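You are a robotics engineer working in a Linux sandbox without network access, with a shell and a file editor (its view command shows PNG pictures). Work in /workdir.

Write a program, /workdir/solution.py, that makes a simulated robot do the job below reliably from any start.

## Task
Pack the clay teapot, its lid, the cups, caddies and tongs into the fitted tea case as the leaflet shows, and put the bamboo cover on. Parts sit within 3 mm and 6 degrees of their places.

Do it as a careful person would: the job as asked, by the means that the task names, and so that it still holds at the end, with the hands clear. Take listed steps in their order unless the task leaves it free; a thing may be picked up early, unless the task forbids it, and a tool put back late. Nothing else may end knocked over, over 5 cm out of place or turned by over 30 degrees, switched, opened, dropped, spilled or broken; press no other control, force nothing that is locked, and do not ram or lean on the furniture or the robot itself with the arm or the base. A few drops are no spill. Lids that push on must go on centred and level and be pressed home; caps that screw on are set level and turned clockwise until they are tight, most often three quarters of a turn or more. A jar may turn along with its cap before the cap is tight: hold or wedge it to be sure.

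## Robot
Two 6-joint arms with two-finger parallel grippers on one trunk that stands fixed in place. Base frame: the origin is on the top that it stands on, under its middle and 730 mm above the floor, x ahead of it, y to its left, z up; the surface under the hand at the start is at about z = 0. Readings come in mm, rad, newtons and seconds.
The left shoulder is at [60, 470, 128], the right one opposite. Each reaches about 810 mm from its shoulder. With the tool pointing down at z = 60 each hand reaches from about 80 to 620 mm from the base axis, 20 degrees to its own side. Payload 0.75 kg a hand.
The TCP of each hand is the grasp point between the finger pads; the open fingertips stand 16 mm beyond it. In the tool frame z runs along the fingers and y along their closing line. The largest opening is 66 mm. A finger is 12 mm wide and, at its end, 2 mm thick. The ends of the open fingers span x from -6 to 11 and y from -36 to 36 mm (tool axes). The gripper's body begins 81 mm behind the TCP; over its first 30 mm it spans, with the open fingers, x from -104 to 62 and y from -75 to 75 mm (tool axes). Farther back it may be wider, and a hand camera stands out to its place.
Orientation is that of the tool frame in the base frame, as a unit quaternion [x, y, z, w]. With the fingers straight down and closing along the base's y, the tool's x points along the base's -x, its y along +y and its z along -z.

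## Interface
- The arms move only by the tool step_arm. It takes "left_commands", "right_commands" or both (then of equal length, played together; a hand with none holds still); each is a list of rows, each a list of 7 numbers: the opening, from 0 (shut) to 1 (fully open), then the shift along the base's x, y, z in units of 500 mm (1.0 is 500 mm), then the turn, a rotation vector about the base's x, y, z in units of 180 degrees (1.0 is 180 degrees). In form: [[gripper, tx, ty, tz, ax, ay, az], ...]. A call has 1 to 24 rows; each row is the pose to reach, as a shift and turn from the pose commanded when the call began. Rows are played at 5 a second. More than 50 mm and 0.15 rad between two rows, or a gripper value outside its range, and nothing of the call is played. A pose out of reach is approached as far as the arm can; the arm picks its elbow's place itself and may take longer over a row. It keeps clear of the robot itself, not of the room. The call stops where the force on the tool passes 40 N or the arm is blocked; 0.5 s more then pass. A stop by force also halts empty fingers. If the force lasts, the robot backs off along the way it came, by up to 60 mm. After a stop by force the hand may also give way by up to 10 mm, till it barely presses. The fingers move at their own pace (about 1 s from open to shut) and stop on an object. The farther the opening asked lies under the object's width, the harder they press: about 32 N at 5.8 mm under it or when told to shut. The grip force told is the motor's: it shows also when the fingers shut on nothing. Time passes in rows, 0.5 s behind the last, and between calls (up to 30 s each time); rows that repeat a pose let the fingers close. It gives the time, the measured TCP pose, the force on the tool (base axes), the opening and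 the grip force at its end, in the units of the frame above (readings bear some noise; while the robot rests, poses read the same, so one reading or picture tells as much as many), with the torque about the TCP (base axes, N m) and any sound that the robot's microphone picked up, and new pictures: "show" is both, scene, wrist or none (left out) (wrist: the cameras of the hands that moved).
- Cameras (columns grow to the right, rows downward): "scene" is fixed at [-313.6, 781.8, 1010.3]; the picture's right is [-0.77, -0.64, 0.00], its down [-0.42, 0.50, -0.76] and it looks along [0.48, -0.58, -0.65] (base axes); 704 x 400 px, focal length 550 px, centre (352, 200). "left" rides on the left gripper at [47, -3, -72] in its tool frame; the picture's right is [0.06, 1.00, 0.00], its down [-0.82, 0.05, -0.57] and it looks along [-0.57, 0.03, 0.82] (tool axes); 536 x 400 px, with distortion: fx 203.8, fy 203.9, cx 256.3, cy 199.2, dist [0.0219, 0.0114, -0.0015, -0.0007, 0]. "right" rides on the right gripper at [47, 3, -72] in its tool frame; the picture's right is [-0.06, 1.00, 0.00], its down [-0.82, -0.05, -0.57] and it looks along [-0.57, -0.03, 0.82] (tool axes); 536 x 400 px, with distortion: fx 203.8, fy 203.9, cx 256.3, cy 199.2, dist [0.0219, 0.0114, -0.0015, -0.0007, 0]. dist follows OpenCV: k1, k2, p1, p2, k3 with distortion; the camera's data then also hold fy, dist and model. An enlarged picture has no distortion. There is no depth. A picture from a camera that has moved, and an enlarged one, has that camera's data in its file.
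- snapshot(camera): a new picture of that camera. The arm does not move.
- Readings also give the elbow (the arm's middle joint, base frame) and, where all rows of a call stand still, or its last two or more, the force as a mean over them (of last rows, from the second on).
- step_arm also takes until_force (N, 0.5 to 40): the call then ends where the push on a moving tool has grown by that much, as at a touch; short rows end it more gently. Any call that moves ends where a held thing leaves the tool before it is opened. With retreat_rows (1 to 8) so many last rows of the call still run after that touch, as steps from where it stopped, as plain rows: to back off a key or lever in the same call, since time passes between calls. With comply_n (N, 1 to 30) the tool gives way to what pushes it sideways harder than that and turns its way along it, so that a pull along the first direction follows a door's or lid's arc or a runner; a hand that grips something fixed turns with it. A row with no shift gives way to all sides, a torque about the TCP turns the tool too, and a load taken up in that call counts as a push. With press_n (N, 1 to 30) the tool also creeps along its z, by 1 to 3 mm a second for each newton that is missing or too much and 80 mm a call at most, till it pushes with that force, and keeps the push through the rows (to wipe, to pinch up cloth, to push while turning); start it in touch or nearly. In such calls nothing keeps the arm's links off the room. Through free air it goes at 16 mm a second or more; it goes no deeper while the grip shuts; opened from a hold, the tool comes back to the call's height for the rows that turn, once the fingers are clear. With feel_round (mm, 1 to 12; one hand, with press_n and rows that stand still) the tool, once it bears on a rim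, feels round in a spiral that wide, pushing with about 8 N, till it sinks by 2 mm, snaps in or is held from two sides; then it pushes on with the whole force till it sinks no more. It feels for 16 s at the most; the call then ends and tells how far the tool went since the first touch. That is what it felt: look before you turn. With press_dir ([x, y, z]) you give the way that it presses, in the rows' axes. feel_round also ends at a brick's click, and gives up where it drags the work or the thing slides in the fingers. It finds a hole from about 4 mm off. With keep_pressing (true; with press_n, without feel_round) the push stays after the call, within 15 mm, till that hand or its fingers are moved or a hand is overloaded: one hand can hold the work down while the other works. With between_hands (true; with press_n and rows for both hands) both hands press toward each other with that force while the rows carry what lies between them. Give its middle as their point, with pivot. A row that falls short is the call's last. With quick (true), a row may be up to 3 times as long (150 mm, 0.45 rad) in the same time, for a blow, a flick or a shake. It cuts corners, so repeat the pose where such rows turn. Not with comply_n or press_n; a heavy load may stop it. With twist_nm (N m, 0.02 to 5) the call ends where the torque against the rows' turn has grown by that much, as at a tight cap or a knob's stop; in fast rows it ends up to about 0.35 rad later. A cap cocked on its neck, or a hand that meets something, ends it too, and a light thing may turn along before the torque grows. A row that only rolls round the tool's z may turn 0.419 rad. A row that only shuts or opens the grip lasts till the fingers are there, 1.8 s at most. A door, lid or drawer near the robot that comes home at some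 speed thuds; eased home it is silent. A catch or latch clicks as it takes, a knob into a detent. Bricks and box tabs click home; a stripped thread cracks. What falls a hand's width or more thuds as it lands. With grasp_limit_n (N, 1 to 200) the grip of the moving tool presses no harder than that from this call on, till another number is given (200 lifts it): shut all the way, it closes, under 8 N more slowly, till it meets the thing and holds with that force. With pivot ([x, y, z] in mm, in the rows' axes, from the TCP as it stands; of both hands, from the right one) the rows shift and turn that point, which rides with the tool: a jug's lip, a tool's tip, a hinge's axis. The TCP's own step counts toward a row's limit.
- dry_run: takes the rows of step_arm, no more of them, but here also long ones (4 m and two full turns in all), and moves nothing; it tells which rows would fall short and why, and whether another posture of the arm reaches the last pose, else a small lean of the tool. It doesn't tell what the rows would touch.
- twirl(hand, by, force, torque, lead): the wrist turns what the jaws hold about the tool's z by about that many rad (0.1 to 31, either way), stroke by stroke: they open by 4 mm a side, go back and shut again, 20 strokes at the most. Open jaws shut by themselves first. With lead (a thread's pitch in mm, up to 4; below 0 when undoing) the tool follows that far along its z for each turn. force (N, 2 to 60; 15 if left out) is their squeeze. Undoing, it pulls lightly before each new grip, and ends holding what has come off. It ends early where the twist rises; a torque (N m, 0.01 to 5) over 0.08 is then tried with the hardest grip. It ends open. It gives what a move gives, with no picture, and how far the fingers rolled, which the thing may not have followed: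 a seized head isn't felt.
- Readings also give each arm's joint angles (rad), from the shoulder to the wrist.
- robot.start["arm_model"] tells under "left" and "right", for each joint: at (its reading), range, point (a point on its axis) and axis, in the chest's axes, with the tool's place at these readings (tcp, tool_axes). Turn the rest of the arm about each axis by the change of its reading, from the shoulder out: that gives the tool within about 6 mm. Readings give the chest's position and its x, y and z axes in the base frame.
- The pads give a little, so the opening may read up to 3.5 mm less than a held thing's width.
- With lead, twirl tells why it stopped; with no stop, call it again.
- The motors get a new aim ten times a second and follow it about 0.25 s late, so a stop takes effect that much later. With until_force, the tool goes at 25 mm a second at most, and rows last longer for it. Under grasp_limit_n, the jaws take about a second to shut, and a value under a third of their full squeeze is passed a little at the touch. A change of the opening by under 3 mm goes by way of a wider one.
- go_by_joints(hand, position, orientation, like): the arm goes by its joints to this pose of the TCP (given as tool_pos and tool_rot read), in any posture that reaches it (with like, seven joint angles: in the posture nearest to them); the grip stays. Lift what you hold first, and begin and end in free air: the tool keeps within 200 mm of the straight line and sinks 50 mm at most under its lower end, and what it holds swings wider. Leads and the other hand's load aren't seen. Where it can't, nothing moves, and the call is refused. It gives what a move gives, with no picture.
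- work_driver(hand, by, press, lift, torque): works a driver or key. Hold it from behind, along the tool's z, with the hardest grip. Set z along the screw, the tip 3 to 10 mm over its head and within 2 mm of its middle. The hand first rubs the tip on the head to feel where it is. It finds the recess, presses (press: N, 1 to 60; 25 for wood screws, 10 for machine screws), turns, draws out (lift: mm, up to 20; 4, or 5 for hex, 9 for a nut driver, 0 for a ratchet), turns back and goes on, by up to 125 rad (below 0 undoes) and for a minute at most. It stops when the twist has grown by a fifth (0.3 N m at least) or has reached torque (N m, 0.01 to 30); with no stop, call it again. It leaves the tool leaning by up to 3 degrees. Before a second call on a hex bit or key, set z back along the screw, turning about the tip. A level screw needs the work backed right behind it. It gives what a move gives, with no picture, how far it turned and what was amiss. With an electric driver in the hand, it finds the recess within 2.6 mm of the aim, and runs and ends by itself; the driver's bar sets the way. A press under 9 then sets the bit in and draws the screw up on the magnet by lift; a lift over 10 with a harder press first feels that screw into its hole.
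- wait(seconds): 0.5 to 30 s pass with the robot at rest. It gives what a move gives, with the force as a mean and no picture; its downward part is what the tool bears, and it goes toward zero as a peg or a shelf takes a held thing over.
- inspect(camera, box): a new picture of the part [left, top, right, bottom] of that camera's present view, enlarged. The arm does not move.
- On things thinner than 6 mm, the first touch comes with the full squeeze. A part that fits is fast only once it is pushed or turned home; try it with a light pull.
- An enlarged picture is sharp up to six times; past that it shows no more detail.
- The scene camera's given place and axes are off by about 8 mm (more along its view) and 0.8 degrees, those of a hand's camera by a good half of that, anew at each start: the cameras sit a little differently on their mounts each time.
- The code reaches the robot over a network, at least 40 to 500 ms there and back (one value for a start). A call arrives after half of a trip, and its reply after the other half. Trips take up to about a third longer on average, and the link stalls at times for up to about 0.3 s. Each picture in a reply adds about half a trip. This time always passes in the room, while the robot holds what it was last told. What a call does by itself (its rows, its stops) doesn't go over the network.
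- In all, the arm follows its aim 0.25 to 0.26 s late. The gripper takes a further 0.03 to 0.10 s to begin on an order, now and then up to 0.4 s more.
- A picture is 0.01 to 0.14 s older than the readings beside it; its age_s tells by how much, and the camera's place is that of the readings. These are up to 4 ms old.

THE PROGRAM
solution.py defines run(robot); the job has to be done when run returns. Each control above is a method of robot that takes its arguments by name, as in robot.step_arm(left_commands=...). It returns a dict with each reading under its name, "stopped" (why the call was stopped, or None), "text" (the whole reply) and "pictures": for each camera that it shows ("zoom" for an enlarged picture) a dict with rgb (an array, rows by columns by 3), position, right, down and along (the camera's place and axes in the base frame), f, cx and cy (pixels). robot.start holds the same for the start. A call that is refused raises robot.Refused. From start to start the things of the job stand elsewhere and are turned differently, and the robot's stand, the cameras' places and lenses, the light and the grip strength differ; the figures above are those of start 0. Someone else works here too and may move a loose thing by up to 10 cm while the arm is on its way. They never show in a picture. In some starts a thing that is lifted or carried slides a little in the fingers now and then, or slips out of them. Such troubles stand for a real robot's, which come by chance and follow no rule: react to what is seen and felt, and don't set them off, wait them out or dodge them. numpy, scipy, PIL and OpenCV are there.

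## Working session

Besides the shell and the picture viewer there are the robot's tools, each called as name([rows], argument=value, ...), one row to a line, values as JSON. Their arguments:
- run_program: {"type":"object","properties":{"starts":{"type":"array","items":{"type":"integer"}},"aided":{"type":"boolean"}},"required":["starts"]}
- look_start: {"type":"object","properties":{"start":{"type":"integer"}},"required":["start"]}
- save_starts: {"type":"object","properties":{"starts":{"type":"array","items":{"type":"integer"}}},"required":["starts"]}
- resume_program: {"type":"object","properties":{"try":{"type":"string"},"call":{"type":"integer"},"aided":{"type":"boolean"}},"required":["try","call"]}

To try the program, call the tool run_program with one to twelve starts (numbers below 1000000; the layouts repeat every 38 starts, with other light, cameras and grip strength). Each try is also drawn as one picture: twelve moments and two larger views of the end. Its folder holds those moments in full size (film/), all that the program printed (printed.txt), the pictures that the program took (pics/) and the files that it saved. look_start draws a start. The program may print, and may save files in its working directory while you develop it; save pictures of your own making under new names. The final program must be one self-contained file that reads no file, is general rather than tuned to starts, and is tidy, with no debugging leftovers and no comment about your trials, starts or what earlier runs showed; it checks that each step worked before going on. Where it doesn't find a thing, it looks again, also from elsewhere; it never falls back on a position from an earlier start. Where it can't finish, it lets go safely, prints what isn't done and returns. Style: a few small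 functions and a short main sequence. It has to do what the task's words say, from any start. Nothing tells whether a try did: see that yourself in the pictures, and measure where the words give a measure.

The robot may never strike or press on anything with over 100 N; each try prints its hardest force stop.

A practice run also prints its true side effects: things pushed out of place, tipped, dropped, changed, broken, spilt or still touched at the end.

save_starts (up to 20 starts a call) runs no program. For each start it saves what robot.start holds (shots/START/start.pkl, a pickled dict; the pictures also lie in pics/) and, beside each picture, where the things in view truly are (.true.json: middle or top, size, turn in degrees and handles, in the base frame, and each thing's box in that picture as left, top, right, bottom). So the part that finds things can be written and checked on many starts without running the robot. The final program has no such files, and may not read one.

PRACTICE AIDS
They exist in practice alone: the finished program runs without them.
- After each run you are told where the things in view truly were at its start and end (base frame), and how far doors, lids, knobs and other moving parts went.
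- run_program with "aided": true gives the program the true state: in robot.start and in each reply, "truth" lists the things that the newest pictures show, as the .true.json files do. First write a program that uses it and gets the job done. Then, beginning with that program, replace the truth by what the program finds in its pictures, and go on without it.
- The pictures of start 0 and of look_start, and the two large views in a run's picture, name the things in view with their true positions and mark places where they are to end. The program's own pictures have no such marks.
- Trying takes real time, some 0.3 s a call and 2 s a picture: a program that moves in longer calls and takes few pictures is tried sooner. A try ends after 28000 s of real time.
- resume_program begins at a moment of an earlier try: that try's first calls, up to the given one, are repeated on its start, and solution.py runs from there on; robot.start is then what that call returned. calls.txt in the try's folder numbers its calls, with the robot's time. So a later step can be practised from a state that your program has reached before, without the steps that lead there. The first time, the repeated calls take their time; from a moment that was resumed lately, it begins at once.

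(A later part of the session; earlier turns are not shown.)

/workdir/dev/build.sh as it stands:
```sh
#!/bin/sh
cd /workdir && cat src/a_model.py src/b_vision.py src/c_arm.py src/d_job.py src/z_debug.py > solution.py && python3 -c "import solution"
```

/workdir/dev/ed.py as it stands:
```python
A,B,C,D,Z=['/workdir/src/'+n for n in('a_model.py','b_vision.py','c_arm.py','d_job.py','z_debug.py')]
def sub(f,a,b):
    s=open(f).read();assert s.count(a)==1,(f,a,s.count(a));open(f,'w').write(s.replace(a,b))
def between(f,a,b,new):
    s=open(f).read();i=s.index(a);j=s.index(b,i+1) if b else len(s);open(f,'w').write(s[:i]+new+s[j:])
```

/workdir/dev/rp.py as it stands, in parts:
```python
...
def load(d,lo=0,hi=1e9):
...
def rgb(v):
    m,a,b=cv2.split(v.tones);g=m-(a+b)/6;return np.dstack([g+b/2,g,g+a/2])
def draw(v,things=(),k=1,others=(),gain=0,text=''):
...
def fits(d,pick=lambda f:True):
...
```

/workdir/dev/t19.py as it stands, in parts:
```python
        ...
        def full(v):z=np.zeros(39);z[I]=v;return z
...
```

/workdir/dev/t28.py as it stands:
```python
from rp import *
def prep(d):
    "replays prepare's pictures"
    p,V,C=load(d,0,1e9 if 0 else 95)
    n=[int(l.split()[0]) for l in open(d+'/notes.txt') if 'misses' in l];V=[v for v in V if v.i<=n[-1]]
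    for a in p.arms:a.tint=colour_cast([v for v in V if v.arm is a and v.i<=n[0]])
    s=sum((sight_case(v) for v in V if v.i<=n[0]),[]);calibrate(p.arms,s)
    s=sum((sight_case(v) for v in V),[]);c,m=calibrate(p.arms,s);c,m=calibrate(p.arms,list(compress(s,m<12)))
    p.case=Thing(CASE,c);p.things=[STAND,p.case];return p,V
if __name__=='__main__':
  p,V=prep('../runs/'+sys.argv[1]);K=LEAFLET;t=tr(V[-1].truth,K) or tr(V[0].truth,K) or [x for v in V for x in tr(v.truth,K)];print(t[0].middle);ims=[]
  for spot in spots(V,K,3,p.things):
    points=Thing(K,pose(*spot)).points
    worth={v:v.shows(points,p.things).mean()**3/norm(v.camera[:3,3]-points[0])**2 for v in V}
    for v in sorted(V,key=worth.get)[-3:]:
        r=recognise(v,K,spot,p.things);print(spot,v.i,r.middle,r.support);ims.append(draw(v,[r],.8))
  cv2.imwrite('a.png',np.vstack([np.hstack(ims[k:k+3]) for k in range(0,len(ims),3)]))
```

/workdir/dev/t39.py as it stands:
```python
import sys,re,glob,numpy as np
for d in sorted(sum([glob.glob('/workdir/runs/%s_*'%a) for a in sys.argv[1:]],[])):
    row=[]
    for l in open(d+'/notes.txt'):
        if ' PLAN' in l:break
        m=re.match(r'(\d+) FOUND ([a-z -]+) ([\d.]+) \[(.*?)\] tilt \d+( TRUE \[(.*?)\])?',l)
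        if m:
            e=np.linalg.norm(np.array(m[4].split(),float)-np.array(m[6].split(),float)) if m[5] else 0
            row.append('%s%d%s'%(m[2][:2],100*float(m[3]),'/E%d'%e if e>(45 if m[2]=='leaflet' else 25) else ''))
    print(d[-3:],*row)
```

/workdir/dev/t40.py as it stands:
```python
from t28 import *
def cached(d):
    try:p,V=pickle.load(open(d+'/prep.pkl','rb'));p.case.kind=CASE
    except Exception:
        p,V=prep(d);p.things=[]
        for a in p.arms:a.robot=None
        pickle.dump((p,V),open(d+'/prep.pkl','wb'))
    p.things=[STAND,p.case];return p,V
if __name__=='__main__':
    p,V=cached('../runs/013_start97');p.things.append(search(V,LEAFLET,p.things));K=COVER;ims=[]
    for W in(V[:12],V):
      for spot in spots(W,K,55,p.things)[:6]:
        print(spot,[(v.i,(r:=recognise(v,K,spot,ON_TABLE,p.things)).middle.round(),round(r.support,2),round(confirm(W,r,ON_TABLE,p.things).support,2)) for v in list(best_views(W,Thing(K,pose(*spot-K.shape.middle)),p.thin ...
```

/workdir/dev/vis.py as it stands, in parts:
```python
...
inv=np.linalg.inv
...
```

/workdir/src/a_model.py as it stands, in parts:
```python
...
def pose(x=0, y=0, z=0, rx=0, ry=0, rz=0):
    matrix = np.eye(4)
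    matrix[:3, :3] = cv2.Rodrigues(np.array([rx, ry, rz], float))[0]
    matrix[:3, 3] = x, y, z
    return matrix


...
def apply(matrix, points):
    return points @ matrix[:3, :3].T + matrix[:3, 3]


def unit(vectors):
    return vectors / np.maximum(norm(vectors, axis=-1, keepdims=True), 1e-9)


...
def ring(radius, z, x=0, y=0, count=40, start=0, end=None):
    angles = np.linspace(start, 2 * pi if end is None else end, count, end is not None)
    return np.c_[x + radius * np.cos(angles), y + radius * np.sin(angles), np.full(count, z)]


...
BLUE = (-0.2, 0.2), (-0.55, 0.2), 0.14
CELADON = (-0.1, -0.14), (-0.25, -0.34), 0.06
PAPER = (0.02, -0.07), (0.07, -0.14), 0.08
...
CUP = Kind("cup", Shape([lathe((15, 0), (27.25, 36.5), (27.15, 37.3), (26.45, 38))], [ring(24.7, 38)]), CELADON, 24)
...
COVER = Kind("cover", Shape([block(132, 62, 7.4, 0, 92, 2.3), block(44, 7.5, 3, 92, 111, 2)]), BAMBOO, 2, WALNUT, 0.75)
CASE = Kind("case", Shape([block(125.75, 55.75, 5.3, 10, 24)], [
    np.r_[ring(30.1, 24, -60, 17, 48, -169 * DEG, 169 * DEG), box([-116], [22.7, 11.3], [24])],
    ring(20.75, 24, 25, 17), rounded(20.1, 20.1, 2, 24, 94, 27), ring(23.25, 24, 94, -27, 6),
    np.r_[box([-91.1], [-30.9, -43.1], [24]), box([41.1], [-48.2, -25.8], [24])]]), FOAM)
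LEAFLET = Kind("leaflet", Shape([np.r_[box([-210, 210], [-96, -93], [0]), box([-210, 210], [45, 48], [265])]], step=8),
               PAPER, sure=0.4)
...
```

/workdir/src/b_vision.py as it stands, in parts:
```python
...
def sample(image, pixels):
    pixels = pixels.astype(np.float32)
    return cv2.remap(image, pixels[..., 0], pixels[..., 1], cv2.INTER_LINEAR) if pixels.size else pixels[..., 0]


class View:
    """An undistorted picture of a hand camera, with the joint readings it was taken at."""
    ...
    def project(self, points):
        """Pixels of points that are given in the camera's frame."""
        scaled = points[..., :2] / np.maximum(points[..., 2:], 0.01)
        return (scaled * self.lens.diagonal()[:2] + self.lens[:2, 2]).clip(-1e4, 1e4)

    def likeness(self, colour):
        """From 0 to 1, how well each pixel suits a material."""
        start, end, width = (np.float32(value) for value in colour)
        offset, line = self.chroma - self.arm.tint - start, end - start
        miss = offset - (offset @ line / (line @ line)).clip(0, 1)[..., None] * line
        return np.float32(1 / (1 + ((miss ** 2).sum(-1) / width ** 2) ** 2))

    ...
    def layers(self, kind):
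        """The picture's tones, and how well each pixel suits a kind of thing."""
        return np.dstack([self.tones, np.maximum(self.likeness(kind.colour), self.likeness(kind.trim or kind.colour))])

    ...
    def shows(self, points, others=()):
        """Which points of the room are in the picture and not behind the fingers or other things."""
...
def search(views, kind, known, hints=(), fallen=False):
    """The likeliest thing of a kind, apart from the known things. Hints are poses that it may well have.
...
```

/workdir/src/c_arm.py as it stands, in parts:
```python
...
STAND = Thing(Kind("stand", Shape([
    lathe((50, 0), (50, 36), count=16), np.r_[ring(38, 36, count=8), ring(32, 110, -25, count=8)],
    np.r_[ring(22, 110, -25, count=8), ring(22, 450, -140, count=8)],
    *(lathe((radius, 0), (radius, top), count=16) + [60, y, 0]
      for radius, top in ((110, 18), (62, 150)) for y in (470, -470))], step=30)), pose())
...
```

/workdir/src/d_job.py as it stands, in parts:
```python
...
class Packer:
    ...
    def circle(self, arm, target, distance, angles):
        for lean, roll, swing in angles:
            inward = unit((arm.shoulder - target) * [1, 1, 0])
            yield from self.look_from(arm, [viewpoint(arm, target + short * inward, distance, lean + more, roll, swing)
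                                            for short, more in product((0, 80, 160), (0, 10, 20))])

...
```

```bash
cd /workdir/dev && grep "FOUND\|TROUBLE\|misses" ../runs/016_start128/notes.txt | cut -c1-130 | head -80
```

```text
42 misses [2.1 2.2 1.3 1.5 3.6 2.  1.2 1.5] [325.27 -14.92  -1.61]
42 FOUND leaflet 0.89 [ 615. -101.  132.] tilt 0
42 FOUND cover 0.92 [546. 289.  55.] tilt 0 TRUE [542. 289.  56.] 0
87 misses [3.9 3.3 1.9 2.8 5.6 2.1 1.4 2.3 1.5 1.9 2.9 2.7 1.7 2.8 1.6 2.  3.3 2.8 1.3 1.7 2.5 3. ] [326.15 -14.97  -1.61]
87 misses [3.9 3.3 1.9 2.8 5.6 2.1 1.4 2.3 1.5 1.9 2.9 2.7 1.7 2.8 1.6 2.  3.3 2.8 1.3 1.7 2.5 3. ] [326.15 -14.97  -1.61]
87 misses [3.9 3.3 1.9 2.8 5.6 2.1 1.4 2.3 1.5 1.9 2.9 2.7 1.7 2.8 1.6 2.  3.3 2.8 1.3 1.7 2.5 3. ] [326.15 -14.97  -1.61]
87 FOUND leaflet 0.95 [ 618. -101.  133.] tilt 0 TRUE [634. -98. 133.] 0
87 FOUND cover 0.92 [548. 289.  54.] tilt 0 TRUE [542. 289.  56.] 0
87 FOUND teapot 0.72 [120. 141.  29.] tilt 0 TRUE [113. 141.  30.] 0
87 FOUND lid 0.85 [308. 216.  13.] tilt 0 TRUE [302. 217.  13.] 0
87 FOUND cup 0.83 [172. -39.  19.] tilt 0 TRUE [168. -37.  19.] 0
87 FOUND cup 0.68 [ 329. -260.   19.] tilt 0 TRUE [ 323. -255.   19.] 0
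87 FOUND cup 0.39 [ 327. -367.   19.] tilt 0 TRUE [ 323. -366.   19.] 0
98 FOUND cup 0.62 [ 328. -366.   18.] tilt 0 TRUE [ 323. -366.   19.] 0
98 FOUND cup 0.29 [ 191. -280.   19.] tilt 0 TRUE [ 189. -281.   19.] 0
107 FOUND cup 0.49 [ 194. -282.   18.] tilt 0 TRUE [ 189. -281.   19.] 0
148 FOUND cup 0.49 [ 194. -282.   18.] tilt 0 TRUE [ 189. -281.   19.] 0
157 FOUND cup 0.41 [ 194. -282.   19.] tilt 0 TRUE [ 189. -281.   19.] 0
157 FOUND cup 0.28 [ 328. -366.   43.] tilt 179
167 FOUND cup 0.35 [ 191. -280.   19.] tilt 0 TRUE [ 189. -281.   19.] 0
167 FOUND cup 0.34 [ 333. -255.   43.] tilt 179
176 FOUND cup 0.36 [ 327. -253.   43.] tilt 179 TRUE [ 189. -281.   19.] 0
176 FOUND cup 0.28 [ 323. -256.   44.] tilt 71
176 TROUBLE the cup cannot be found ['prepare', 'explore', 'find', 'relocate']
212 misses [1.3 1.1 1.4 1.4 0.5] [324.12 -15.68  -1.61]
212 FOUND leaflet 0.91 [622. -97. 133.] tilt 0
212 FOUND cover 0.92 [546. 284.  56.] tilt 0 TRUE [542. 289.  56.] 0
257 misses [3.6 1.7 2.7 3.5 1.4 2.5 1.4 4.1 2.2 2.2 2.3 2.3 2.4 2.4 2.4 1.7 1.7 2.8 2.6] [327.05 -14.38  -1.61]
257 misses [3.6 1.7 2.7 3.5 1.4 2.5 1.4 4.1 2.2 2.2 2.3 2.3 2.4 2.4 2.4 1.7 1.7 2.8 2.6] [327.05 -14.38  -1.61]
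257 misses [3.6 1.7 2.7 3.5 1.4 2.5 1.4 4.1 2.2 2.2 2.3 2.3 2.4 2.4 2.4 1.7 1.7 2.8 2.6] [327.05 -14.38  -1.61]
257 FOUND leaflet 0.98 [ 621. -101.  134.] tilt 0 TRUE [634. -98. 133.] 0
257 FOUND cover 0.92 [551. 288.  55.] tilt 0 TRUE [542. 289.  56.] 0
257 FOUND teapot 0.72 [119. 141.  29.] tilt 0 TRUE [113. 141.  30.] 0
257 FOUND lid 0.85 [309. 216.  13.] tilt 0 TRUE [302. 217.  13.] 0
257 FOUND cup 0.82 [174. -39.  19.] tilt 0 TRUE [168. -37.  19.] 0
257 FOUND cup 0.57 [ 329. -258.   19.] tilt 0 TRUE [ 323. -255.   19.] 0
257 FOUND cup 0.36 [ 327. -369.   19.] tilt 0 TRUE [ 323. -366.   19.] 0
268 FOUND cup 0.44 [ 329. -366.   19.] tilt 0 TRUE [ 323. -366.   19.] 0
308 FOUND cup 0.44 [ 329. -366.   19.] tilt 0 TRUE [ 323. -366.   19.] 0
317 FOUND cup 0.49 [ 329. -366.   19.] tilt 0 TRUE [ 323. -366.   19.] 0
317 FOUND cup 0.36 [ 195. -280.   19.] tilt 0 TRUE [ 189. -281.   19.] 0
326 FOUND cup 0.47 [ 195. -282.   18.] tilt 0 TRUE [ 189. -281.   19.] 0
367 FOUND cup 0.47 [ 195. -282.   18.] tilt 0 TRUE [ 189. -281.   19.] 0
376 FOUND cup 0.44 [ 195. -282.   18.] tilt 0 TRUE [ 189. -281.   19.] 0
376 FOUND cup 0.27 [-18. 447.  36.] tilt 15
394 TROUBLE there is no free way ['circle', 'look_from', 'travel', 'route']
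394 TROUBLE there is no free way ['circle', 'look_from', 'travel', 'route']
394 TROUBLE there is no free way ['circle', 'look_from', 'travel', 'route']
394 TROUBLE there is no free way ['circle', 'look_from', 'travel', 'route']
394 TROUBLE there is no free way ['circle', 'look_from', 'travel', 'route']
398 FOUND cup 0.37 [-37.  46.  21.] tilt 71 TRUE [ 189. -281.   19.] 0
398 FOUND cup 0.31 [664. 253.  37.] tilt 37
408 FOUND cup 0.23 [681. 380.  45.] tilt 71 TRUE [ 189. -281.   19.] 0
408 FOUND cup 0.27 [ 319. -370.   45.] tilt 71
408 TROUBLE the cup cannot be found ['prepare', 'explore', 'find', 'relocate']
448 misses [3.1 2.1 0.8 1.5 2.4 2.2 1.5 1. ] [325.79 -12.48  -1.61]
448 FOUND leaflet 0.95 [624. -97. 135.] tilt 1
448 FOUND cover 0.92 [547. 291.  55.] tilt 0 TRUE [542. 289.  56.] 0
493 misses [5.6 3.2 1.9 2.3 4.  3.1 1.4 2.1 1.4 1.9 2.2 2.1 1.1 2.5 1.8 4.3 3.7 3.4 1.9 2.9 2.6 2.3] [326.82 -14.26  -1.61]
493 misses [5.6 3.2 1.9 2.3 4.  3.1 1.4 2.1 1.4 1.9 2.2 2.1 1.1 2.5 1.8 4.3 3.7 3.4 1.9 2.9 2.6 2.3] [326.82 -14.26  -1.61]
493 misses [5.6 3.2 1.9 2.3 4.  3.1 1.4 2.1 1.4 1.9 2.2 2.1 1.1 2.5 1.8 4.3 3.7 3.4 1.9 2.9 2.6 2.3] [326.82 -14.26  -1.61]
493 FOUND leaflet 0.99 [ 621. -101.  135.] tilt 1 TRUE [634. -98. 133.] 0
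493 FOUND cover 0.92 [549. 289.  56.] tilt 0 TRUE [542. 289.  56.] 0
493 FOUND teapot 0.71 [119. 141.  29.] tilt 0 TRUE [113. 141.  30.] 0
493 FOUND lid 0.85 [308. 216.  13.] tilt 0 TRUE [302. 217.  13.] 0
493 FOUND cup 0.83 [173. -39.  19.] tilt 0 TRUE [168. -37.  19.] 0
493 FOUND cup 0.72 [ 328. -256.   19.] tilt 0 TRUE [ 323. -255.   19.] 0
493 FOUND cup 0.31 [ 193. -278.   19.] tilt 0 TRUE [ 189. -281.   19.] 0
504 FOUND cup 0.40 [ 194. -282.   18.] tilt 0 TRUE [ 189. -281.   19.] 0
545 FOUND cup 0.43 [ 331. -362.   43.] tilt 179 TRUE [ 323. -366.   19.] 0
554 FOUND cup 0.41 [ 329. -366.   19.] tilt 0 TRUE [ 323. -366.   19.] 0
554 FOUND cup 0.40 [ 194. -282.   19.] tilt 0 TRUE [ 189. -281.   19.] 0
563 FOUND cup 0.43 [ 195. -281.   19.] tilt 0 TRUE [ 189. -281.   19.] 0
563 FOUND cup 0.29 [ 329. -363.   19.] tilt 0 TRUE [ 323. -366.   19.] 0
573 FOUND cup 0.53 [ 329. -366.   19.] tilt 0 TRUE [ 323. -366.   19.] 0
573 FOUND six-sided caddy 0.68 [ 482. -328.   30.] tilt 0 TRUE [ 474. -327.   31.] 0
573 FOUND square caddy 0.82 [ 234. -185.   31.] tilt 0 TRUE [ 229. -184.   31.] 0
573 FOUND tongs 0.82 [ 456. -118.    7.] tilt 0 TRUE [ 448. -117.    9.] 0
```

```bash
cd /workdir/dev && cat t26.py | head -40; echo ------; cat t30.py; echo -----; cat replay.py; ls
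```

```text
from rp import *
d=sys.argv[1];I=list(map(int,sys.argv[2:]));by={}
for f,v in fits('../runs/'+d,lambda f:f['i'] in I):
    by.setdefault(v.i,(v,[]))[1].append(f['T'])
ims=[draw(v,T,2)[100:700,236:836] for v,T in by.values()]
for v,T in by.values():print(v.i,[(t['centre'],t['yaw'],t['tilt'],t['foot_top_z']) for t in v.truth or [] if NAMES.get(t['name']) in [x.kind for x in T]])
ims+=[ims[0]*0]*(-len(ims)%3)
cv2.imwrite('a.png',cv2.resize(np.vstack([np.hstack(ims[k:k+3]) for k in range(0,len(ims),3)]),None,fx=.75,fy=.75,interpolation=cv2.INTER_AREA))
------
from t40 import *
import multiprocessing as mp,os
def one(d):
    p,V=cached(d)
    T=list({(t['name'],tuple(t['centre'])):t for v in V for t in v.truth or []}.values());out=[];t0=time.time()
    G=p.case.pose@inv(tr(T,CASE)[0].pose)
    for K in (LEAFLET, COVER, TEAPOT, LID, CUP, CUP, CUP, CUP, HEXAGON, SQUARE, TONGS):
        r=search(V,K,p.things);p.things.append(r);e=min([norm(apply(G,t.centre)-r.middle) for t in tr(T,K)] or [0]);out.append('%2d%s'%(min(99,100*r.support),'/E%d'%e if e>(45 if K is LEAFLET else 9) else ''))
    print(d[-3:],*out,round(time.time()-t0),'s',flush=True)
mp.Pool(2).map(one,sys.argv[1:],1)
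-----
from rp import *
import os
d=os.path.abspath('../runs/'+sys.argv[1]);r=Replay(d);os.makedirs('/tmp/rp'+sys.argv[1],exist_ok=True);os.chdir('/tmp/rp'+sys.argv[1]);S.print=lambda *a:0;S.run(r)
print(sys.argv[1],r.i,len(r.C),*[n[:130] if 'CRASH' not in n else n[-60:] for n in NOTES if 'glide' not in n][-3:],sep='\n  ')
a.png
an1.py
an10.py
an11.py
an12.py
an2.py
an3.py
an4.py
an5.py
an6.py
an7.py
an8.py
an9.py
b.png
build.sh
cal.pkl
caseobs.pkl
ed.py
episodes.pkl
exlib.py
gen.py
grid.py
kin.py
lay.png
lay.py
m0.png
m1.png
m2.png
m3.png
mont.py
n.sh
objobs.pkl
rect.py
replay.py
rp.py
s1.pkl
s2.pkl
shapes.pkl
show.py
t1.py
t10.py
t11.py
t12.py
t13.py
t14.py
t15.py
t16.py
t17.py
t18.py
t19.py
t2.py
t20.py
t21.py
t22.py
t23.py
t24.py
t25.py
t26.py
t27.py
t28.py
t29.py
t3.py
t30.py
t31.py
t32.py
t33.py
t34.py
t35.py
t36.py
t37.py
t38.py
t39.py
t4.py
t40.py
t41.py
t42.py
t5.py
t5.txt
t5a.txt
t5b.txt
t6.py
t7.py
t8.py
t9.py
vis.py
wide.pkl
```

```bash
cd /workdir/dev && cat rp.py; echo ----; cat t40.py; grep "see cup\|CHECK cup" ../runs/016_start128/notes.txt | awk '{printf "%s:%s ",$1,$4}'; echo; python3 - <<'E'
import pickle,glob
for d in sorted(glob.glob('/workdir/runs/016_*')):
    F=pickle.load(open(d+'/fits.pkl','rb'))
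    print(d[-3:],{tuple(f['tint'].round(3).tolist()) for f in F})
E
```

```text
import sys,pickle,time,glob;sys.path[:0]=['/workdir','/workdir/dev']
from solution import *
import solution as S
from vis import grid
class R: pass
def load(d,lo=0,hi=1e9):
    r=R();r.start,C=pickle.load(open(d+'/log.pkl','rb'));p=Packer(r);A={a.side:a for a in p.arms};V=[]
    for i,(name,kw,rep) in enumerate(C):
        if isinstance(rep,str):continue
        if 'left_tool_pos' in rep:
            for a in p.arms:a.read(rep)
        if name=='snapshot' and lo<=i+1<=hi:
            v=View(A[kw['camera']],rep['pictures'][kw['camera']]);v.i=i+1;v.truth=rep.get('truth');V.append(v)
    return p,V,C
def tr(src,kind):
    LAST['truth']=src;return truth(kind)
def rgb(v):
    m,a,b=cv2.split(v.tones);g=m-(a+b)/6;return np.dstack([g+b/2,g,g+a/2])
def draw(v,things=(),k=1,others=(),gain=0,text=''):
    im=cv2.convertScaleAbs(cv2.resize(rgb(v)*(.6+.4*v.clear[...,None]),None,fx=k,fy=k,interpolation=cv2.INTER_CUBIC),alpha=1.4)
    pt=lambda p:tuple(((p+.5)*k*16-8).astype(int))
    for t in things:
        P,uv,n=v.outline(t.kind.shape,t.pose);s=v.shows(apply(t.pose,P),others);uv,n=uv[s],n[s]
        if not s.any():continue
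        off,w=find_edges(v,np.dstack([v.tones,v.likeness(t.kind.colour)]),uv,n,1.5)
        for p,m,o,w in zip(uv,n,off,w):
            cv2.circle(im,pt(p),8,(0,255,0) if w>.5 and abs(o)<1 else (255,0,255),-1,cv2.LINE_AA,4)
            if w>0 and gain:cv2.line(im,pt(p),pt(p+m*o*gain),(255,255,0),1,cv2.LINE_AA,4)
    cv2.putText(im,'%s %s %s'%(getattr(v,'i',''),' '.join('%.2f'%t.support for t in things),text),(4,16),0,.5,(0,255,255),1)
    return im
class Replay:
    replay=True
    class Refused(Exception):pass
    def __init__(s,d):s.start,s.C=pickle.load(open(d+'/log.pkl','rb'));s.i=0
    def __getattr__(s,name):
        def call(**kw):
            n,k,r=s.C[s.i];s.i+=1;assert n==name,(s.i,n,name)
            if isinstance(r,str):raise s.Refused(r)
            return r
        return call
KINDS={k.name:k for k in [*NAMES.values(),GRIPPER,STAND.kind]}
def fits(d,pick=lambda f:True):
    "yields (record, view) with the calibration of that moment"
    r=R();r.start,C=pickle.load(open(d+'/log.pkl','rb'));last=None
    for f in pickle.load(open(d+'/fits.pkl','rb')):
        if not pick(f):continue
        if last is None or last.i!=f['i']:
            name,kw,rep=C[f['i']-1];a=Arm(r,kw['camera']);a.offsets,a.mount,a.tint=f['offsets'],f['mount'],f['tint']
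            rd=[c[2] for c in C[:f['i']] if 'left_tool_pos' in c[2]][-1];a.read(rd)
            last=View(a,list(rep['pictures'].values())[0]);last.i=f['i'];last.truth=rep.get('truth');last.pic=list(rep['pictures'].values())[0];last.rd=rd
        f['K']=KINDS[f['kind']];f['O']=[Thing(KINDS[n],p) for n,p in f['others'] if n in KINDS];f['T']=Thing(f['K'],f['pose'],f['support']);f['G']=Thing(f['K'],f['guess'])
        yield f,last
if __name__=='__main__':
    import os
    d=os.path.abspath(sys.argv[1]);r=Replay(d);os.chdir(d);S.run(r)
----
from t28 import *
def cached(d):
    try:p,V=pickle.load(open(d+'/prep.pkl','rb'));p.case.kind=CASE
    except Exception:
        p,V=prep(d);p.things=[]
        for a in p.arms:a.robot=None
        pickle.dump((p,V),open(d+'/prep.pkl','wb'))
    p.things=[STAND,p.case];return p,V
if __name__=='__main__':
    p,V=cached('../runs/013_start97');p.things.append(search(V,LEAFLET,p.things));K=COVER;ims=[]
    for W in(V[:12],V):
      for spot in spots(W,K,55,p.things)[:6]:
        print(spot,[(v.i,(r:=recognise(v,K,spot,ON_TABLE,p.things)).middle.round(),round(r.support,2),round(confirm(W,r,ON_TABLE,p.things).support,2)) for v in list(best_views(W,Thing(K,pose(*spot-K.shape.middle)),p.things))[-2:]] if spot[0]>400 and spot[1]>100 else '')
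677:0.92 679:0.90 681:0.93 687:0.75 689:0.75 691:0.75 693:0.79 701:0.74 705:0.86 709:0.73 711:0.90 713:0.96 719:0.83 721:0.87 723:0.84 725:0.83 733:0.89 737:0.90 741:0.69 743:0.82 745:0.89 751:0.85 753:0.88 755:0.89 757:0.82 765:0.92 769:0.78 773:0.80 775:0.78 777:0.89 783:0.82 785:0.86 787:0.89 789:0.89 797:0.90 801:0.75 
123 {(0.04100000113248825, -0.02500000037252903), (0.041999999433755875, -0.03099999949336052)}
125 {(-0.01600000075995922, 0.02199999988079071), (-0.08500000089406967, 0.05400000140070915)}
126 {(-0.019999999552965164, 0.04500000178813934), (-0.02199999988079071, 0.035999998450279236)}
127 {(-0.041999999433755875, 0.013000000268220901), (0.013000000268220901, 0.00800000037997961)}
128 {(0.03999999910593033, -0.029999999329447746), (0.039000000804662704, -0.03200000151991844)}
130 {(0.03799999877810478, -0.03999999910593033), (0.012000000104308128, -0.006000000052154064)}
132 {(0.05400000140070915, -0.03799999877810478), (-0.003000000026077032, 0.004000000189989805)}
133 {(-0.01600000075995922, 0.0729999989271164), (-0.006000000052154064, -0.01600000075995922)}
135 {(-0.003000000026077032, 0.004000000189989805), (-0.035999998450279236, 0.035999998450279236)}
137 {(0.04800000041723251, -0.019999999552965164), (0.014000000432133675, 0.019999999552965164)}
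138 {(-0.03500000014901161, 0.0430000014603138), (-0.014000000432133675, 0.007000000216066837)}
139 {(-0.017000000923871994, 0.019999999552965164), (0.039000000804662704, -0.004999999888241291)}
```

```bash
cd /workdir/dev && cat > t43.py <<'E'
from rp import *
d='../runs/016_start128'
p,V,C=load(d,88,108)
F=pickle.load(open(d+'/fits.pkl','rb'))
ims=[]
for v in V:
    v.arm.tint=F[0]['tint']
    im=cv2.convertScaleAbs(rgb(v),alpha=1.2);l=cv2.cvtColor(np.uint8(255*v.likeness(CELADON)),cv2.COLOR_GRAY2BGR)
    ims.append(np.vstack([im,l]))
cv2.imwrite('a.png',np.hstack(ims[-3:]))
E
python3 t43.py
```

```text
(no output)
```

View /workdir/dev/a.png

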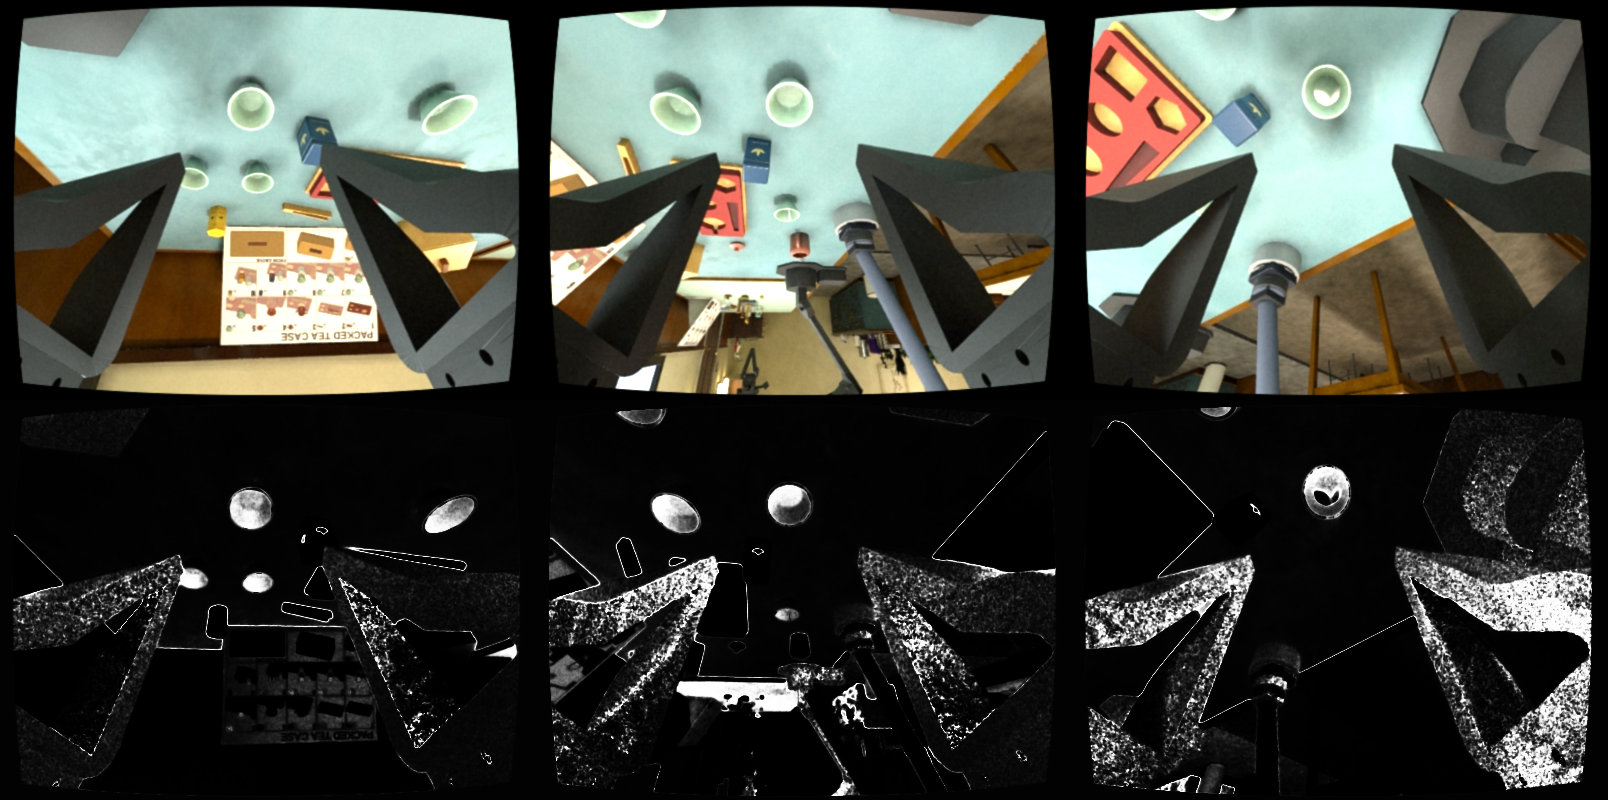

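```bash
cd /workdir/dev && cat t28.py | head -20; cat > t44.py <<'E'
from rp import *
import multiprocessing as mp
def one(d):
    out=[]
    try:
      for f,v in fits(d,lambda f:f['kind']=='cup' and 'take' in f['by'] and f['support']>.5):
        T=f['pose'];eye=(inv(T)@v.camera)[:3,3]
        for j,(P,sg) in enumerate([(ring(25.6,38),0),(np.r_[ring(18.4,10),ring(21.7,20)],1),(np.r_[ring(19.5,20),ring(22.5,30)],-1)]):
            n=unit(np.c_[unit(P[:,:2]),np.full(len(P),-.335)])*sg
            ok=((unit(eye-P)*n).sum(1)>(.15 if sg>0 else .5)) if sg else np.ones(len(P),bool)
            W=apply(T,P[ok]);
            if not len(W):continue
            W=W[v.shows(W,f['O'])]
            if len(W)<4:continue
            uv=v.project(apply(inv(v.camera),W))[None]
            c=sample(v.chroma,uv)[0]-v.arm.tint;t=sample(v.tones[...,0],uv)[0]
            out+=[(j,*x,y) for x,y in zip(c[::3],t[::3])]
        W=apply(T,ring(50,0));W=W[v.shows(W,f['O'])]
        if len(W)>3:
            uv=v.project(apply(inv(v.camera),W))[None];out+=[(3,*x,0) for x in (sample(v.chroma,uv)[0]-v.arm.tint)[::3]]
    except Exception as e:print(d,e)
    return np.array(out).reshape(-1,4)
D=sorted(glob.glob('../runs/016_*')+glob.glob('../runs/013_*'))
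Rr=mp.Pool(2).map(one,D)
pickle.dump(dict(zip(D,Rr)),open('cupcol.pkl','wb'))
ims=[]
for name,A in (('all',np.vstack(Rr)),('128',Rr[D.index('../runs/016_start128')])):
    im=np.zeros((600,700,3),np.uint8);px=lambda c:(int((c[0]+.6)*1000),int((.1-c[1])*1000))
    for j,a,b,t in A[np.random.permutation(len(A))]:cv2.circle(im,px((a,b)),name=='128',[(255,255,255),(0,255,0),(0,0,255),(255,100,0)][int(j)],-1)
    for g in np.arange(-.6,.11,.1):cv2.putText(im,'%.1f'%g,px((g,-.49)),0,.4,(0,255,255));cv2.putText(im,'%.1f'%g,px((-.6,g)),0,.4,(0,255,255))
    cv2.line(im,px(CELADON[0]),px(CELADON[1]),(0,255,255),2);ims.append(im)
cv2.imwrite('a.png',np.hstack(ims))
E
OMP_NUM_THREADS=1 python3 t44.py
```

```text
from rp import *
def prep(d):
    "replays prepare's pictures"
    p,V,C=load(d,0,1e9 if 0 else 95)
    n=[int(l.split()[0]) for l in open(d+'/notes.txt') if 'misses' in l];V=[v for v in V if v.i<=n[-1]]
    for a in p.arms:a.tint=colour_cast([v for v in V if v.arm is a and v.i<=n[0]])
    s=sum((sight_case(v) for v in V if v.i<=n[0]),[]);calibrate(p.arms,s)
    s=sum((sight_case(v) for v in V),[]);c,m=calibrate(p.arms,s);c,m=calibrate(p.arms,list(compress(s,m<12)))
    p.case=Thing(CASE,c);p.things=[STAND,p.case];return p,V
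if __name__=='__main__':
  p,V=prep('../runs/'+sys.argv[1]);K=LEAFLET;t=tr(V[-1].truth,K) or tr(V[0].truth,K) or [x for v in V for x in tr(v.truth,K)];print(t[0].middle);ims=[]
  for spot in spots(V,K,3,p.things):
    points=Thing(K,pose(*spot)).points
    worth={v:v.shows(points,p.things).mean()**3/norm(v.camera[:3,3]-points[0])**2 for v in V}
    for v in sorted(V,key=worth.get)[-3:]:
        r=recognise(v,K,spot,p.things);print(spot,v.i,r.middle,r.support);ims.append(draw(v,[r],.8))
  cv2.imwrite('a.png',np.vstack([np.hstack(ims[k:k+3]) for k in range(0,len(ims),3)]))Traceback (most recent call last):
  File "/workdir/dev/t44.py", line 29, in <module>
    for j,a,b,t in A[np.random.permutation(len(A))]:cv2.circle(im,px((a,b)),name=='128',[(255,255,255),(0,255,0),(0,0,255),(255,100,0)][int(j)],-1)
                                                    ~~~~~~~~~~^^^^^^^^^^^^^^^^^^^^^^^^^^^^^^^^^^^^^^^^^^^^^^^^^^^^^^^^^^^^^^^^^^^^^^^^^^^^^^^^^^^^^
cv2.error: OpenCV(4.12.0) :-1: error: (-5:Bad argument) in function 'circle'
> Overload resolution failed:
>  - Argument 'radius' must be integer, not bool
>  - Argument 'radius' must be integer, not bool
```

View /workdir/dev/a.png

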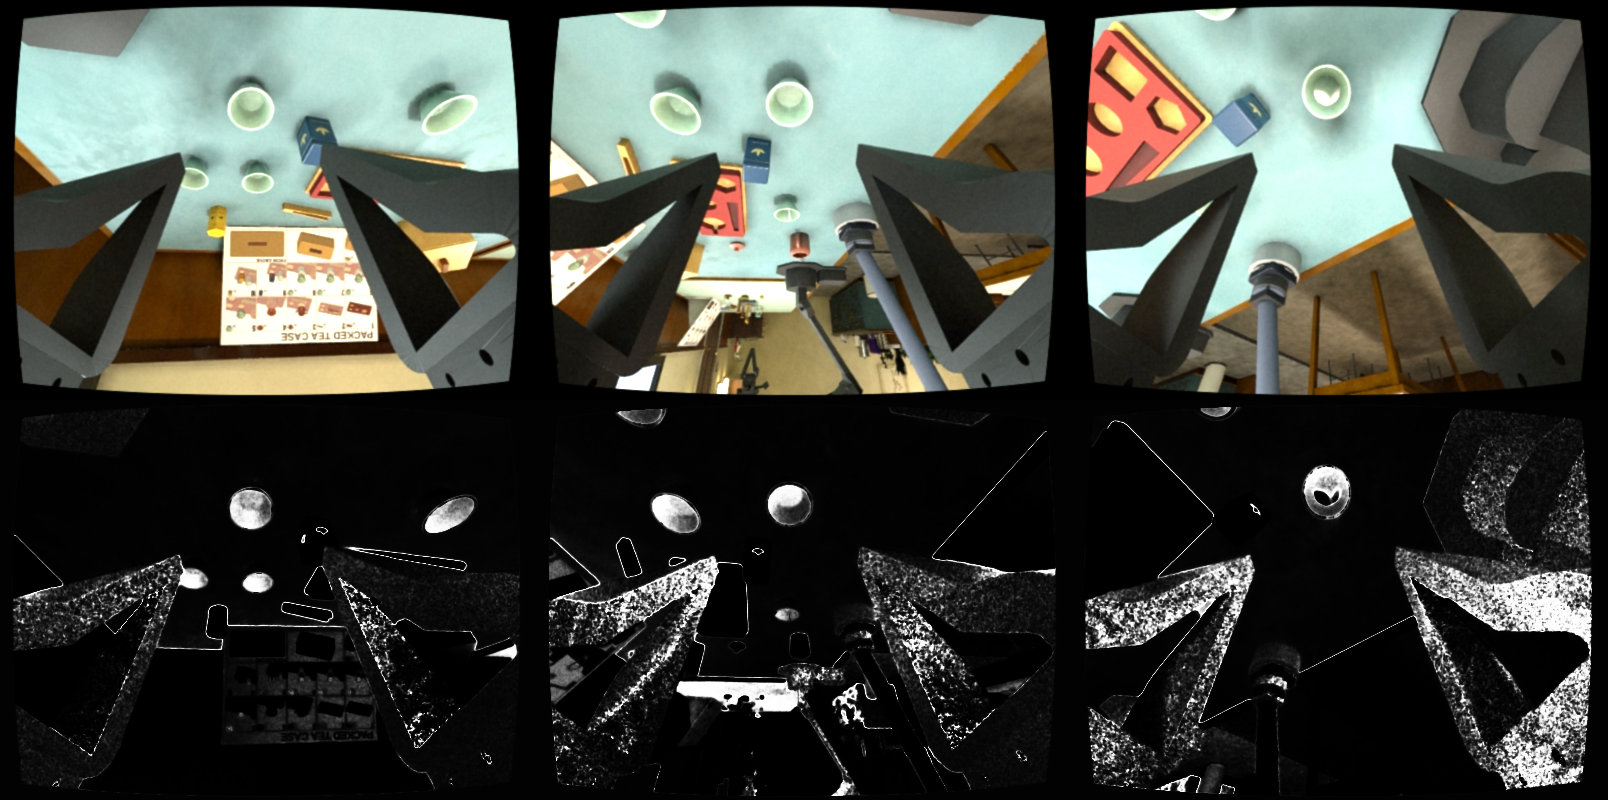

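```bash
cd /workdir/dev && sed -i "s/,name=='128',\[/,int(name=='128'),[/" t44.py && OMP_NUM_THREADS=1 python3 t44.py && echo done
```

```text
done
```

View /workdir/dev/a.png

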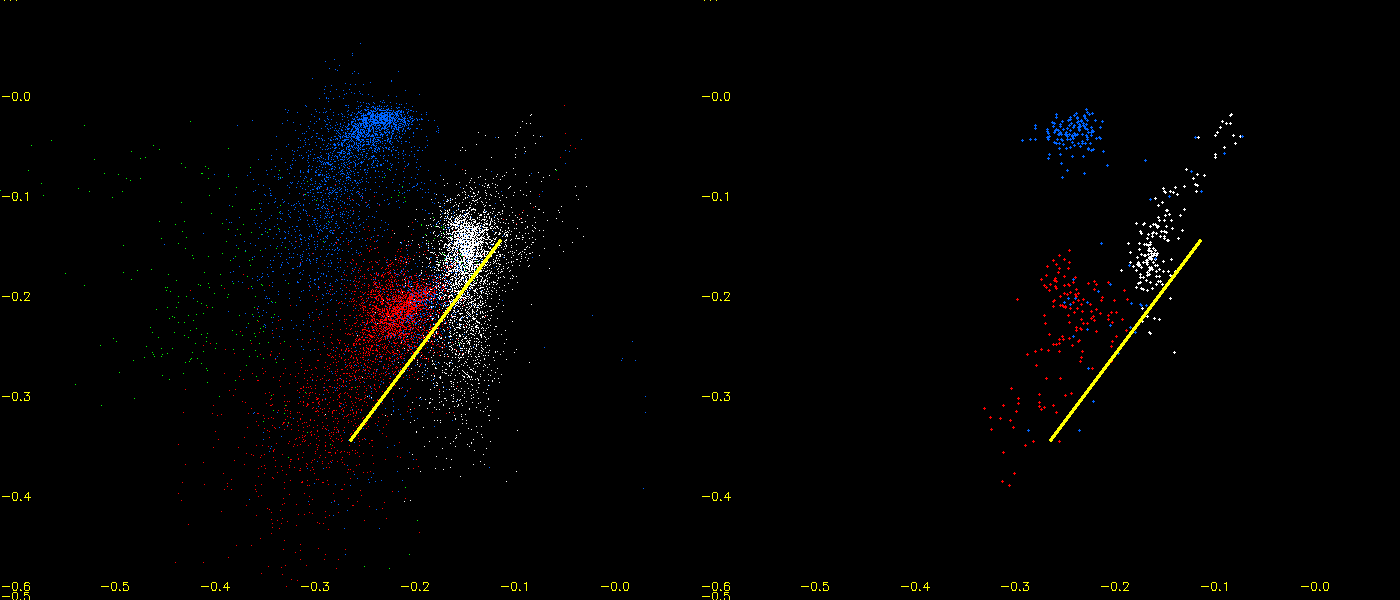

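```bash
cd /workdir/dev && cat > t45.py <<'E'
from t40 import *
import multiprocessing as mp,os
SET=[(CELADON,()),(((-.08,-.1),(-.28,-.34),.06),()),(((-.08,-.1),(-.28,-.34),.06),((-.35,-.22),(-.46,-.18),.07))]
def one(d):
    p,V=cached(d)
    T=list({(t['name'],tuple(t['centre'])):t for v in V for t in v.truth or []}.values());out=[];t0=time.time()
    G=p.case.pose@inv(tr(T,CASE)[0].pose)
    base=[STAND,p.case]
    for K in (LEAFLET,COVER):base.append(search(V,K,base))
    for CUP.colour,CUP.trim in SET:
        View.layers.cache_clear();th=list(base)
        for k in range(5):
            r=search(V,CUP,th);th.append(r);e=min([norm(apply(G,t.centre)-r.middle) for t in tr(T,CUP)] or [0]);out.append('%2d%s'%(min(99,100*r.support),'E' if e>9 and k<4 else ''))
        out.append('|')
    print(d[-3:],*out,flush=True)
mp.Pool(2).map(one,sys.argv[1:],1)
E
OMP_NUM_THREADS=1 python3 t45.py ../runs/016_*
```

```text
125 86 77 77 66 14 | 87 80 73 67 18 | 89 80 75 67 18 |
123 80 79 64 59 17 | 86 81 69 64 10 | 87 83 74 61 10 |
127 72 68 68 67 14 | 73 69 69 68 13 | 74 74 69 68 14 |
126 85 84 76 71 48 | 85 84 76 71 30 | 87 86 76 72 29 |
130 76 76 73 65 13 | 80 78 78 70  1 | 81 80 78 71  1 |
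128 82 51 44 39 15 | 84 67 62 61 16 | 86 68 65 63 16 |
132 72 72 72 67 11 | 75 74 73 70 10 | 77 75 74 74 10 |
133 87 78 76 69 13 | 88 78 76 68 12 | 88 78 77 70 12 |
Still running in the background as job /tmp/bash_jobs.1000/6622471d4fb4 (pid 7578).
```

```bash
cd /workdir/dev && kill -- -$(cat /tmp/bash_jobs.1000/6622471d4fb4/pid); python3 - <<'E'
from ed import *
sub(A,"CELADON = (-0.1, -0.14), (-0.25, -0.34), 0.06","CELADON = (-0.08, -0.1), (-0.28, -0.34), 0.06")
E
./build.sh; python3 t39.py 015 016 | cut -c1-150; cat > t46.py <<'E'
from rp import *
ims=[]
for a in sys.argv[2:]:
    d,i=a.split(':')
    for f,v in fits('../runs/'+d,lambda f:f['i']==int(i) and f['kind']==sys.argv[1]):
        c=(v.project(apply(inv(v.camera),f['T'].middle))*4).astype(int).clip(180,None)
        ims.append(np.vstack([draw(v,T,4,f['O'])[c[1]-180:c[1]+180,c[0]-180:c[0]+180] for T in ([],[f['T']])]))
cv2.imwrite('a.png',np.hstack(ims))
E
python3 t46.py lid 016_start130:180 016_start133:184 016_start139:207
```

```text
104 le60 co62 co77 le93 co79 te61 li84 cu62 cu56 cu55 cu47 cu74 si81 sq73 to52
107 le96 co96 le97 co91 te69 li88 cu95 cu81 cu77 cu68 si96 sq79 to84
111 le85 co92 le97 co92 te73 li87 cu86 cu85 cu75 cu69 si93 sq81 to77
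112 le95 co87 le95 co85 te73 li83 cu80 cu70 cu68 cu59 si96 sq82 to74
113 le86 co87 le92 co86 te70 li84 cu88 cu66 cu63 cu47 cu65 si87 sq75 to52
114 le90 co94 le96 co90 te63 li83 cu73 cu71 cu67 cu61 si82 sq67 to65
116 le90 co94 le99 co93 te74 li86 cu69 cu67 cu65 cu59 si83 sq71 to86
117 le80 co97 le93 co96 te72 li83 cu84 cu78 cu69 cu67 si84 sq71 to69
118 le82 co94 le91 co95 te69 li88 cu71 cu69 cu68 cu60 si95 sq79 to69
119 le94 co98 le93 co96 te73 li85 cu85 cu80 cu69 cu67 si96 sq72 to62
120 le95 co68 co91 le94 co88 te72 li84 cu71 cu69 cu54 cu45 cu69 si86 sq64 to72
122 le91 co96 le90 co96 te72 li84 cu84 cu72 cu67 cu56 si92 sq81 to85
123 le94 co94 le92 co95 te77 li83 cu81 cu80 cu60 cu59 si78 sq79 to83
125 le88 co88 le95 co87 te68 li83 cu87 cu78 cu77 cu67 si93 sq66 to85
126 le76 co94 le98 co92 te77 li80 cu85 cu83 cu76 cu71 si97 sq80 to88
127 le78 co91 le85 co89 te64 li85 cu69 cu68 cu67 cu66 si91 sq65 to68
128 le89 co92 le95 co92 te72 li85 cu83 cu68 cu39 cu62 cu28 cu49 cu49 cu41 cu28 cu35 cu34 cu36/E142 cu28 le91 co92 le98 co92 te72 li85 cu82 cu56 cu36 c
130 le81 co92 le92 co90 te64 li84 cu77 cu76 cu74 cu65 si83 sq69 to67
132 le95 co95 le98 co94 te65 li85 cu75 cu73 cu73 cu65 si76 sq77 to68
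133 le96 co96 le98 co87 te66 li74 cu87 cu78 cu76 cu70 si91 sq76 to63
135 le74 co97 le93 co95 te69 li82 cu89 cu81 cu80 cu67 si97 sq79 to73
137 le86 co92 le98 co88 te74 li90 cu84 cu77 cu75 cu68 si95 sq76 to74
138 le89 co95 le98 co94 te66 li85 cu76 cu70 cu63 cu56 si98 sq69 to69
139 le89 co85 le97 co85 te65 li84 cu64 cu63 cu59 cu57 si83 sq51 to64
```

View /workdir/dev/a.png

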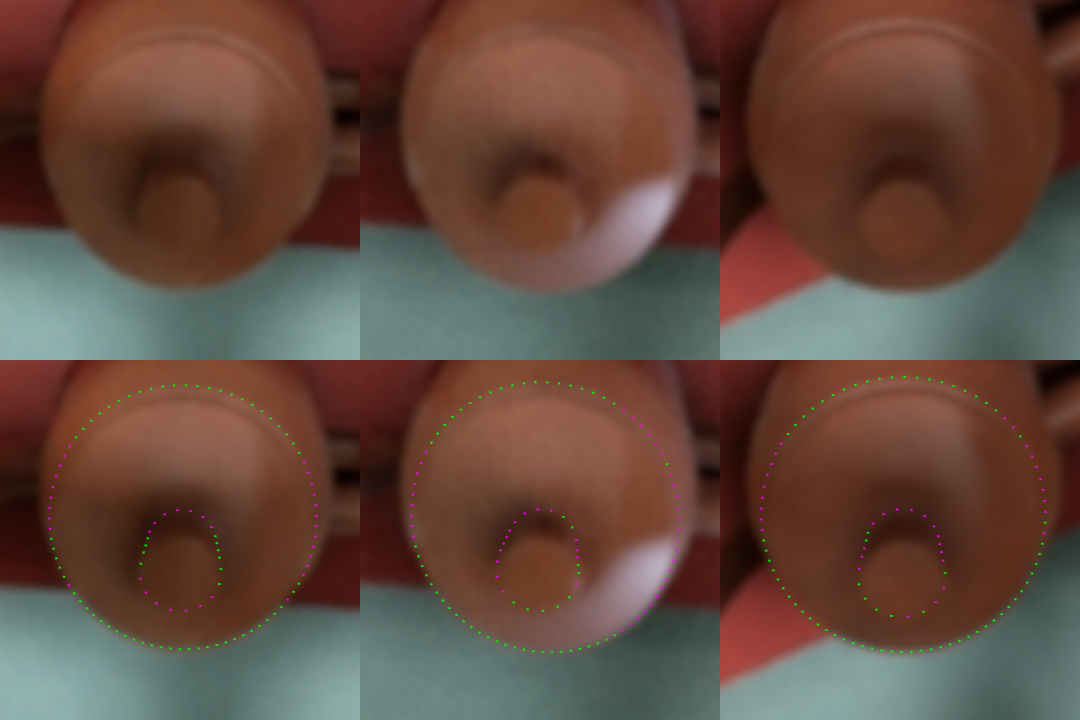

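```bash
cd /workdir && awk 'length>120 {print FILENAME":"FNR": "length}' src/[a-d]*.py | tr '\n' ' '; cd dev; grep -h "TROUBLE\|FOUND\|REPLY\|SETDOWN" ../runs/016_start132/notes.txt | awk '$1>90' | cut -c1-200
```

```text
src/a_model.py:128: 124 src/a_model.py:177: 122 src/a_model.py:196: 125 src/b_vision.py:177: 134 src/b_vision.py:238: 133 src/b_vision.py:239: 121 src/c_arm.py:9: 124 src/c_arm.py:10: 122 src/c_arm.py:273: 128 src/d_job.py:6: 126 src/d_job.py:261: 130 src/d_job.py:307: 121 102 REPLY step_arm stopped in row 9 (right hand): the held thing left the tool; the commanded pose is now the measured one ["right joints allow a turn about the tool's z of: [0.524, -5.411]", 'stopped
102 TROUBLE the fingers do not hold it ['insert', 'travel', 'follow', 'play']
114 FOUND tongs 0.81 [492. -59.   9.] tilt 0 TRUE [491. -55.   9.] 0
133 SETDOWN right [480. -60.   0.] tilt 0.00 tool 15.17
295 REPLY step_arm stopped in row 8 (right hand): the held thing left the tool; the commanded pose is now the measured one ["right joints allow a turn about the tool's z of: [3.665, -2.269]", 'stopped
295 TROUBLE the fingers do not hold it ['insert', 'travel', 'follow', 'play']
307 FOUND cup 0.80 [ 344. -218.   20.] tilt 71 TRUE [ 346. -213.   20.] 72
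445 REPLY dry_run None ["right hand would fall short: row 11 (row 11: the arm would meet the robot's body; short by 8.0 mm and 0.0 rad; no clear posture reaches the last pose from here; it does with t
446 REPLY dry_run None ["right hand would fall short: row 16 (row 16: the arm would meet the robot's body; short by 6.0 mm and 0.0 rad; no clear posture reaches the last pose from here; it does with t
447 REPLY dry_run None ["right hand would fall short: row 11 (row 11: the arm would meet the robot's body; short by 13.0 mm and 0.0 rad; no clear posture reaches the last pose from here; it does with 
```

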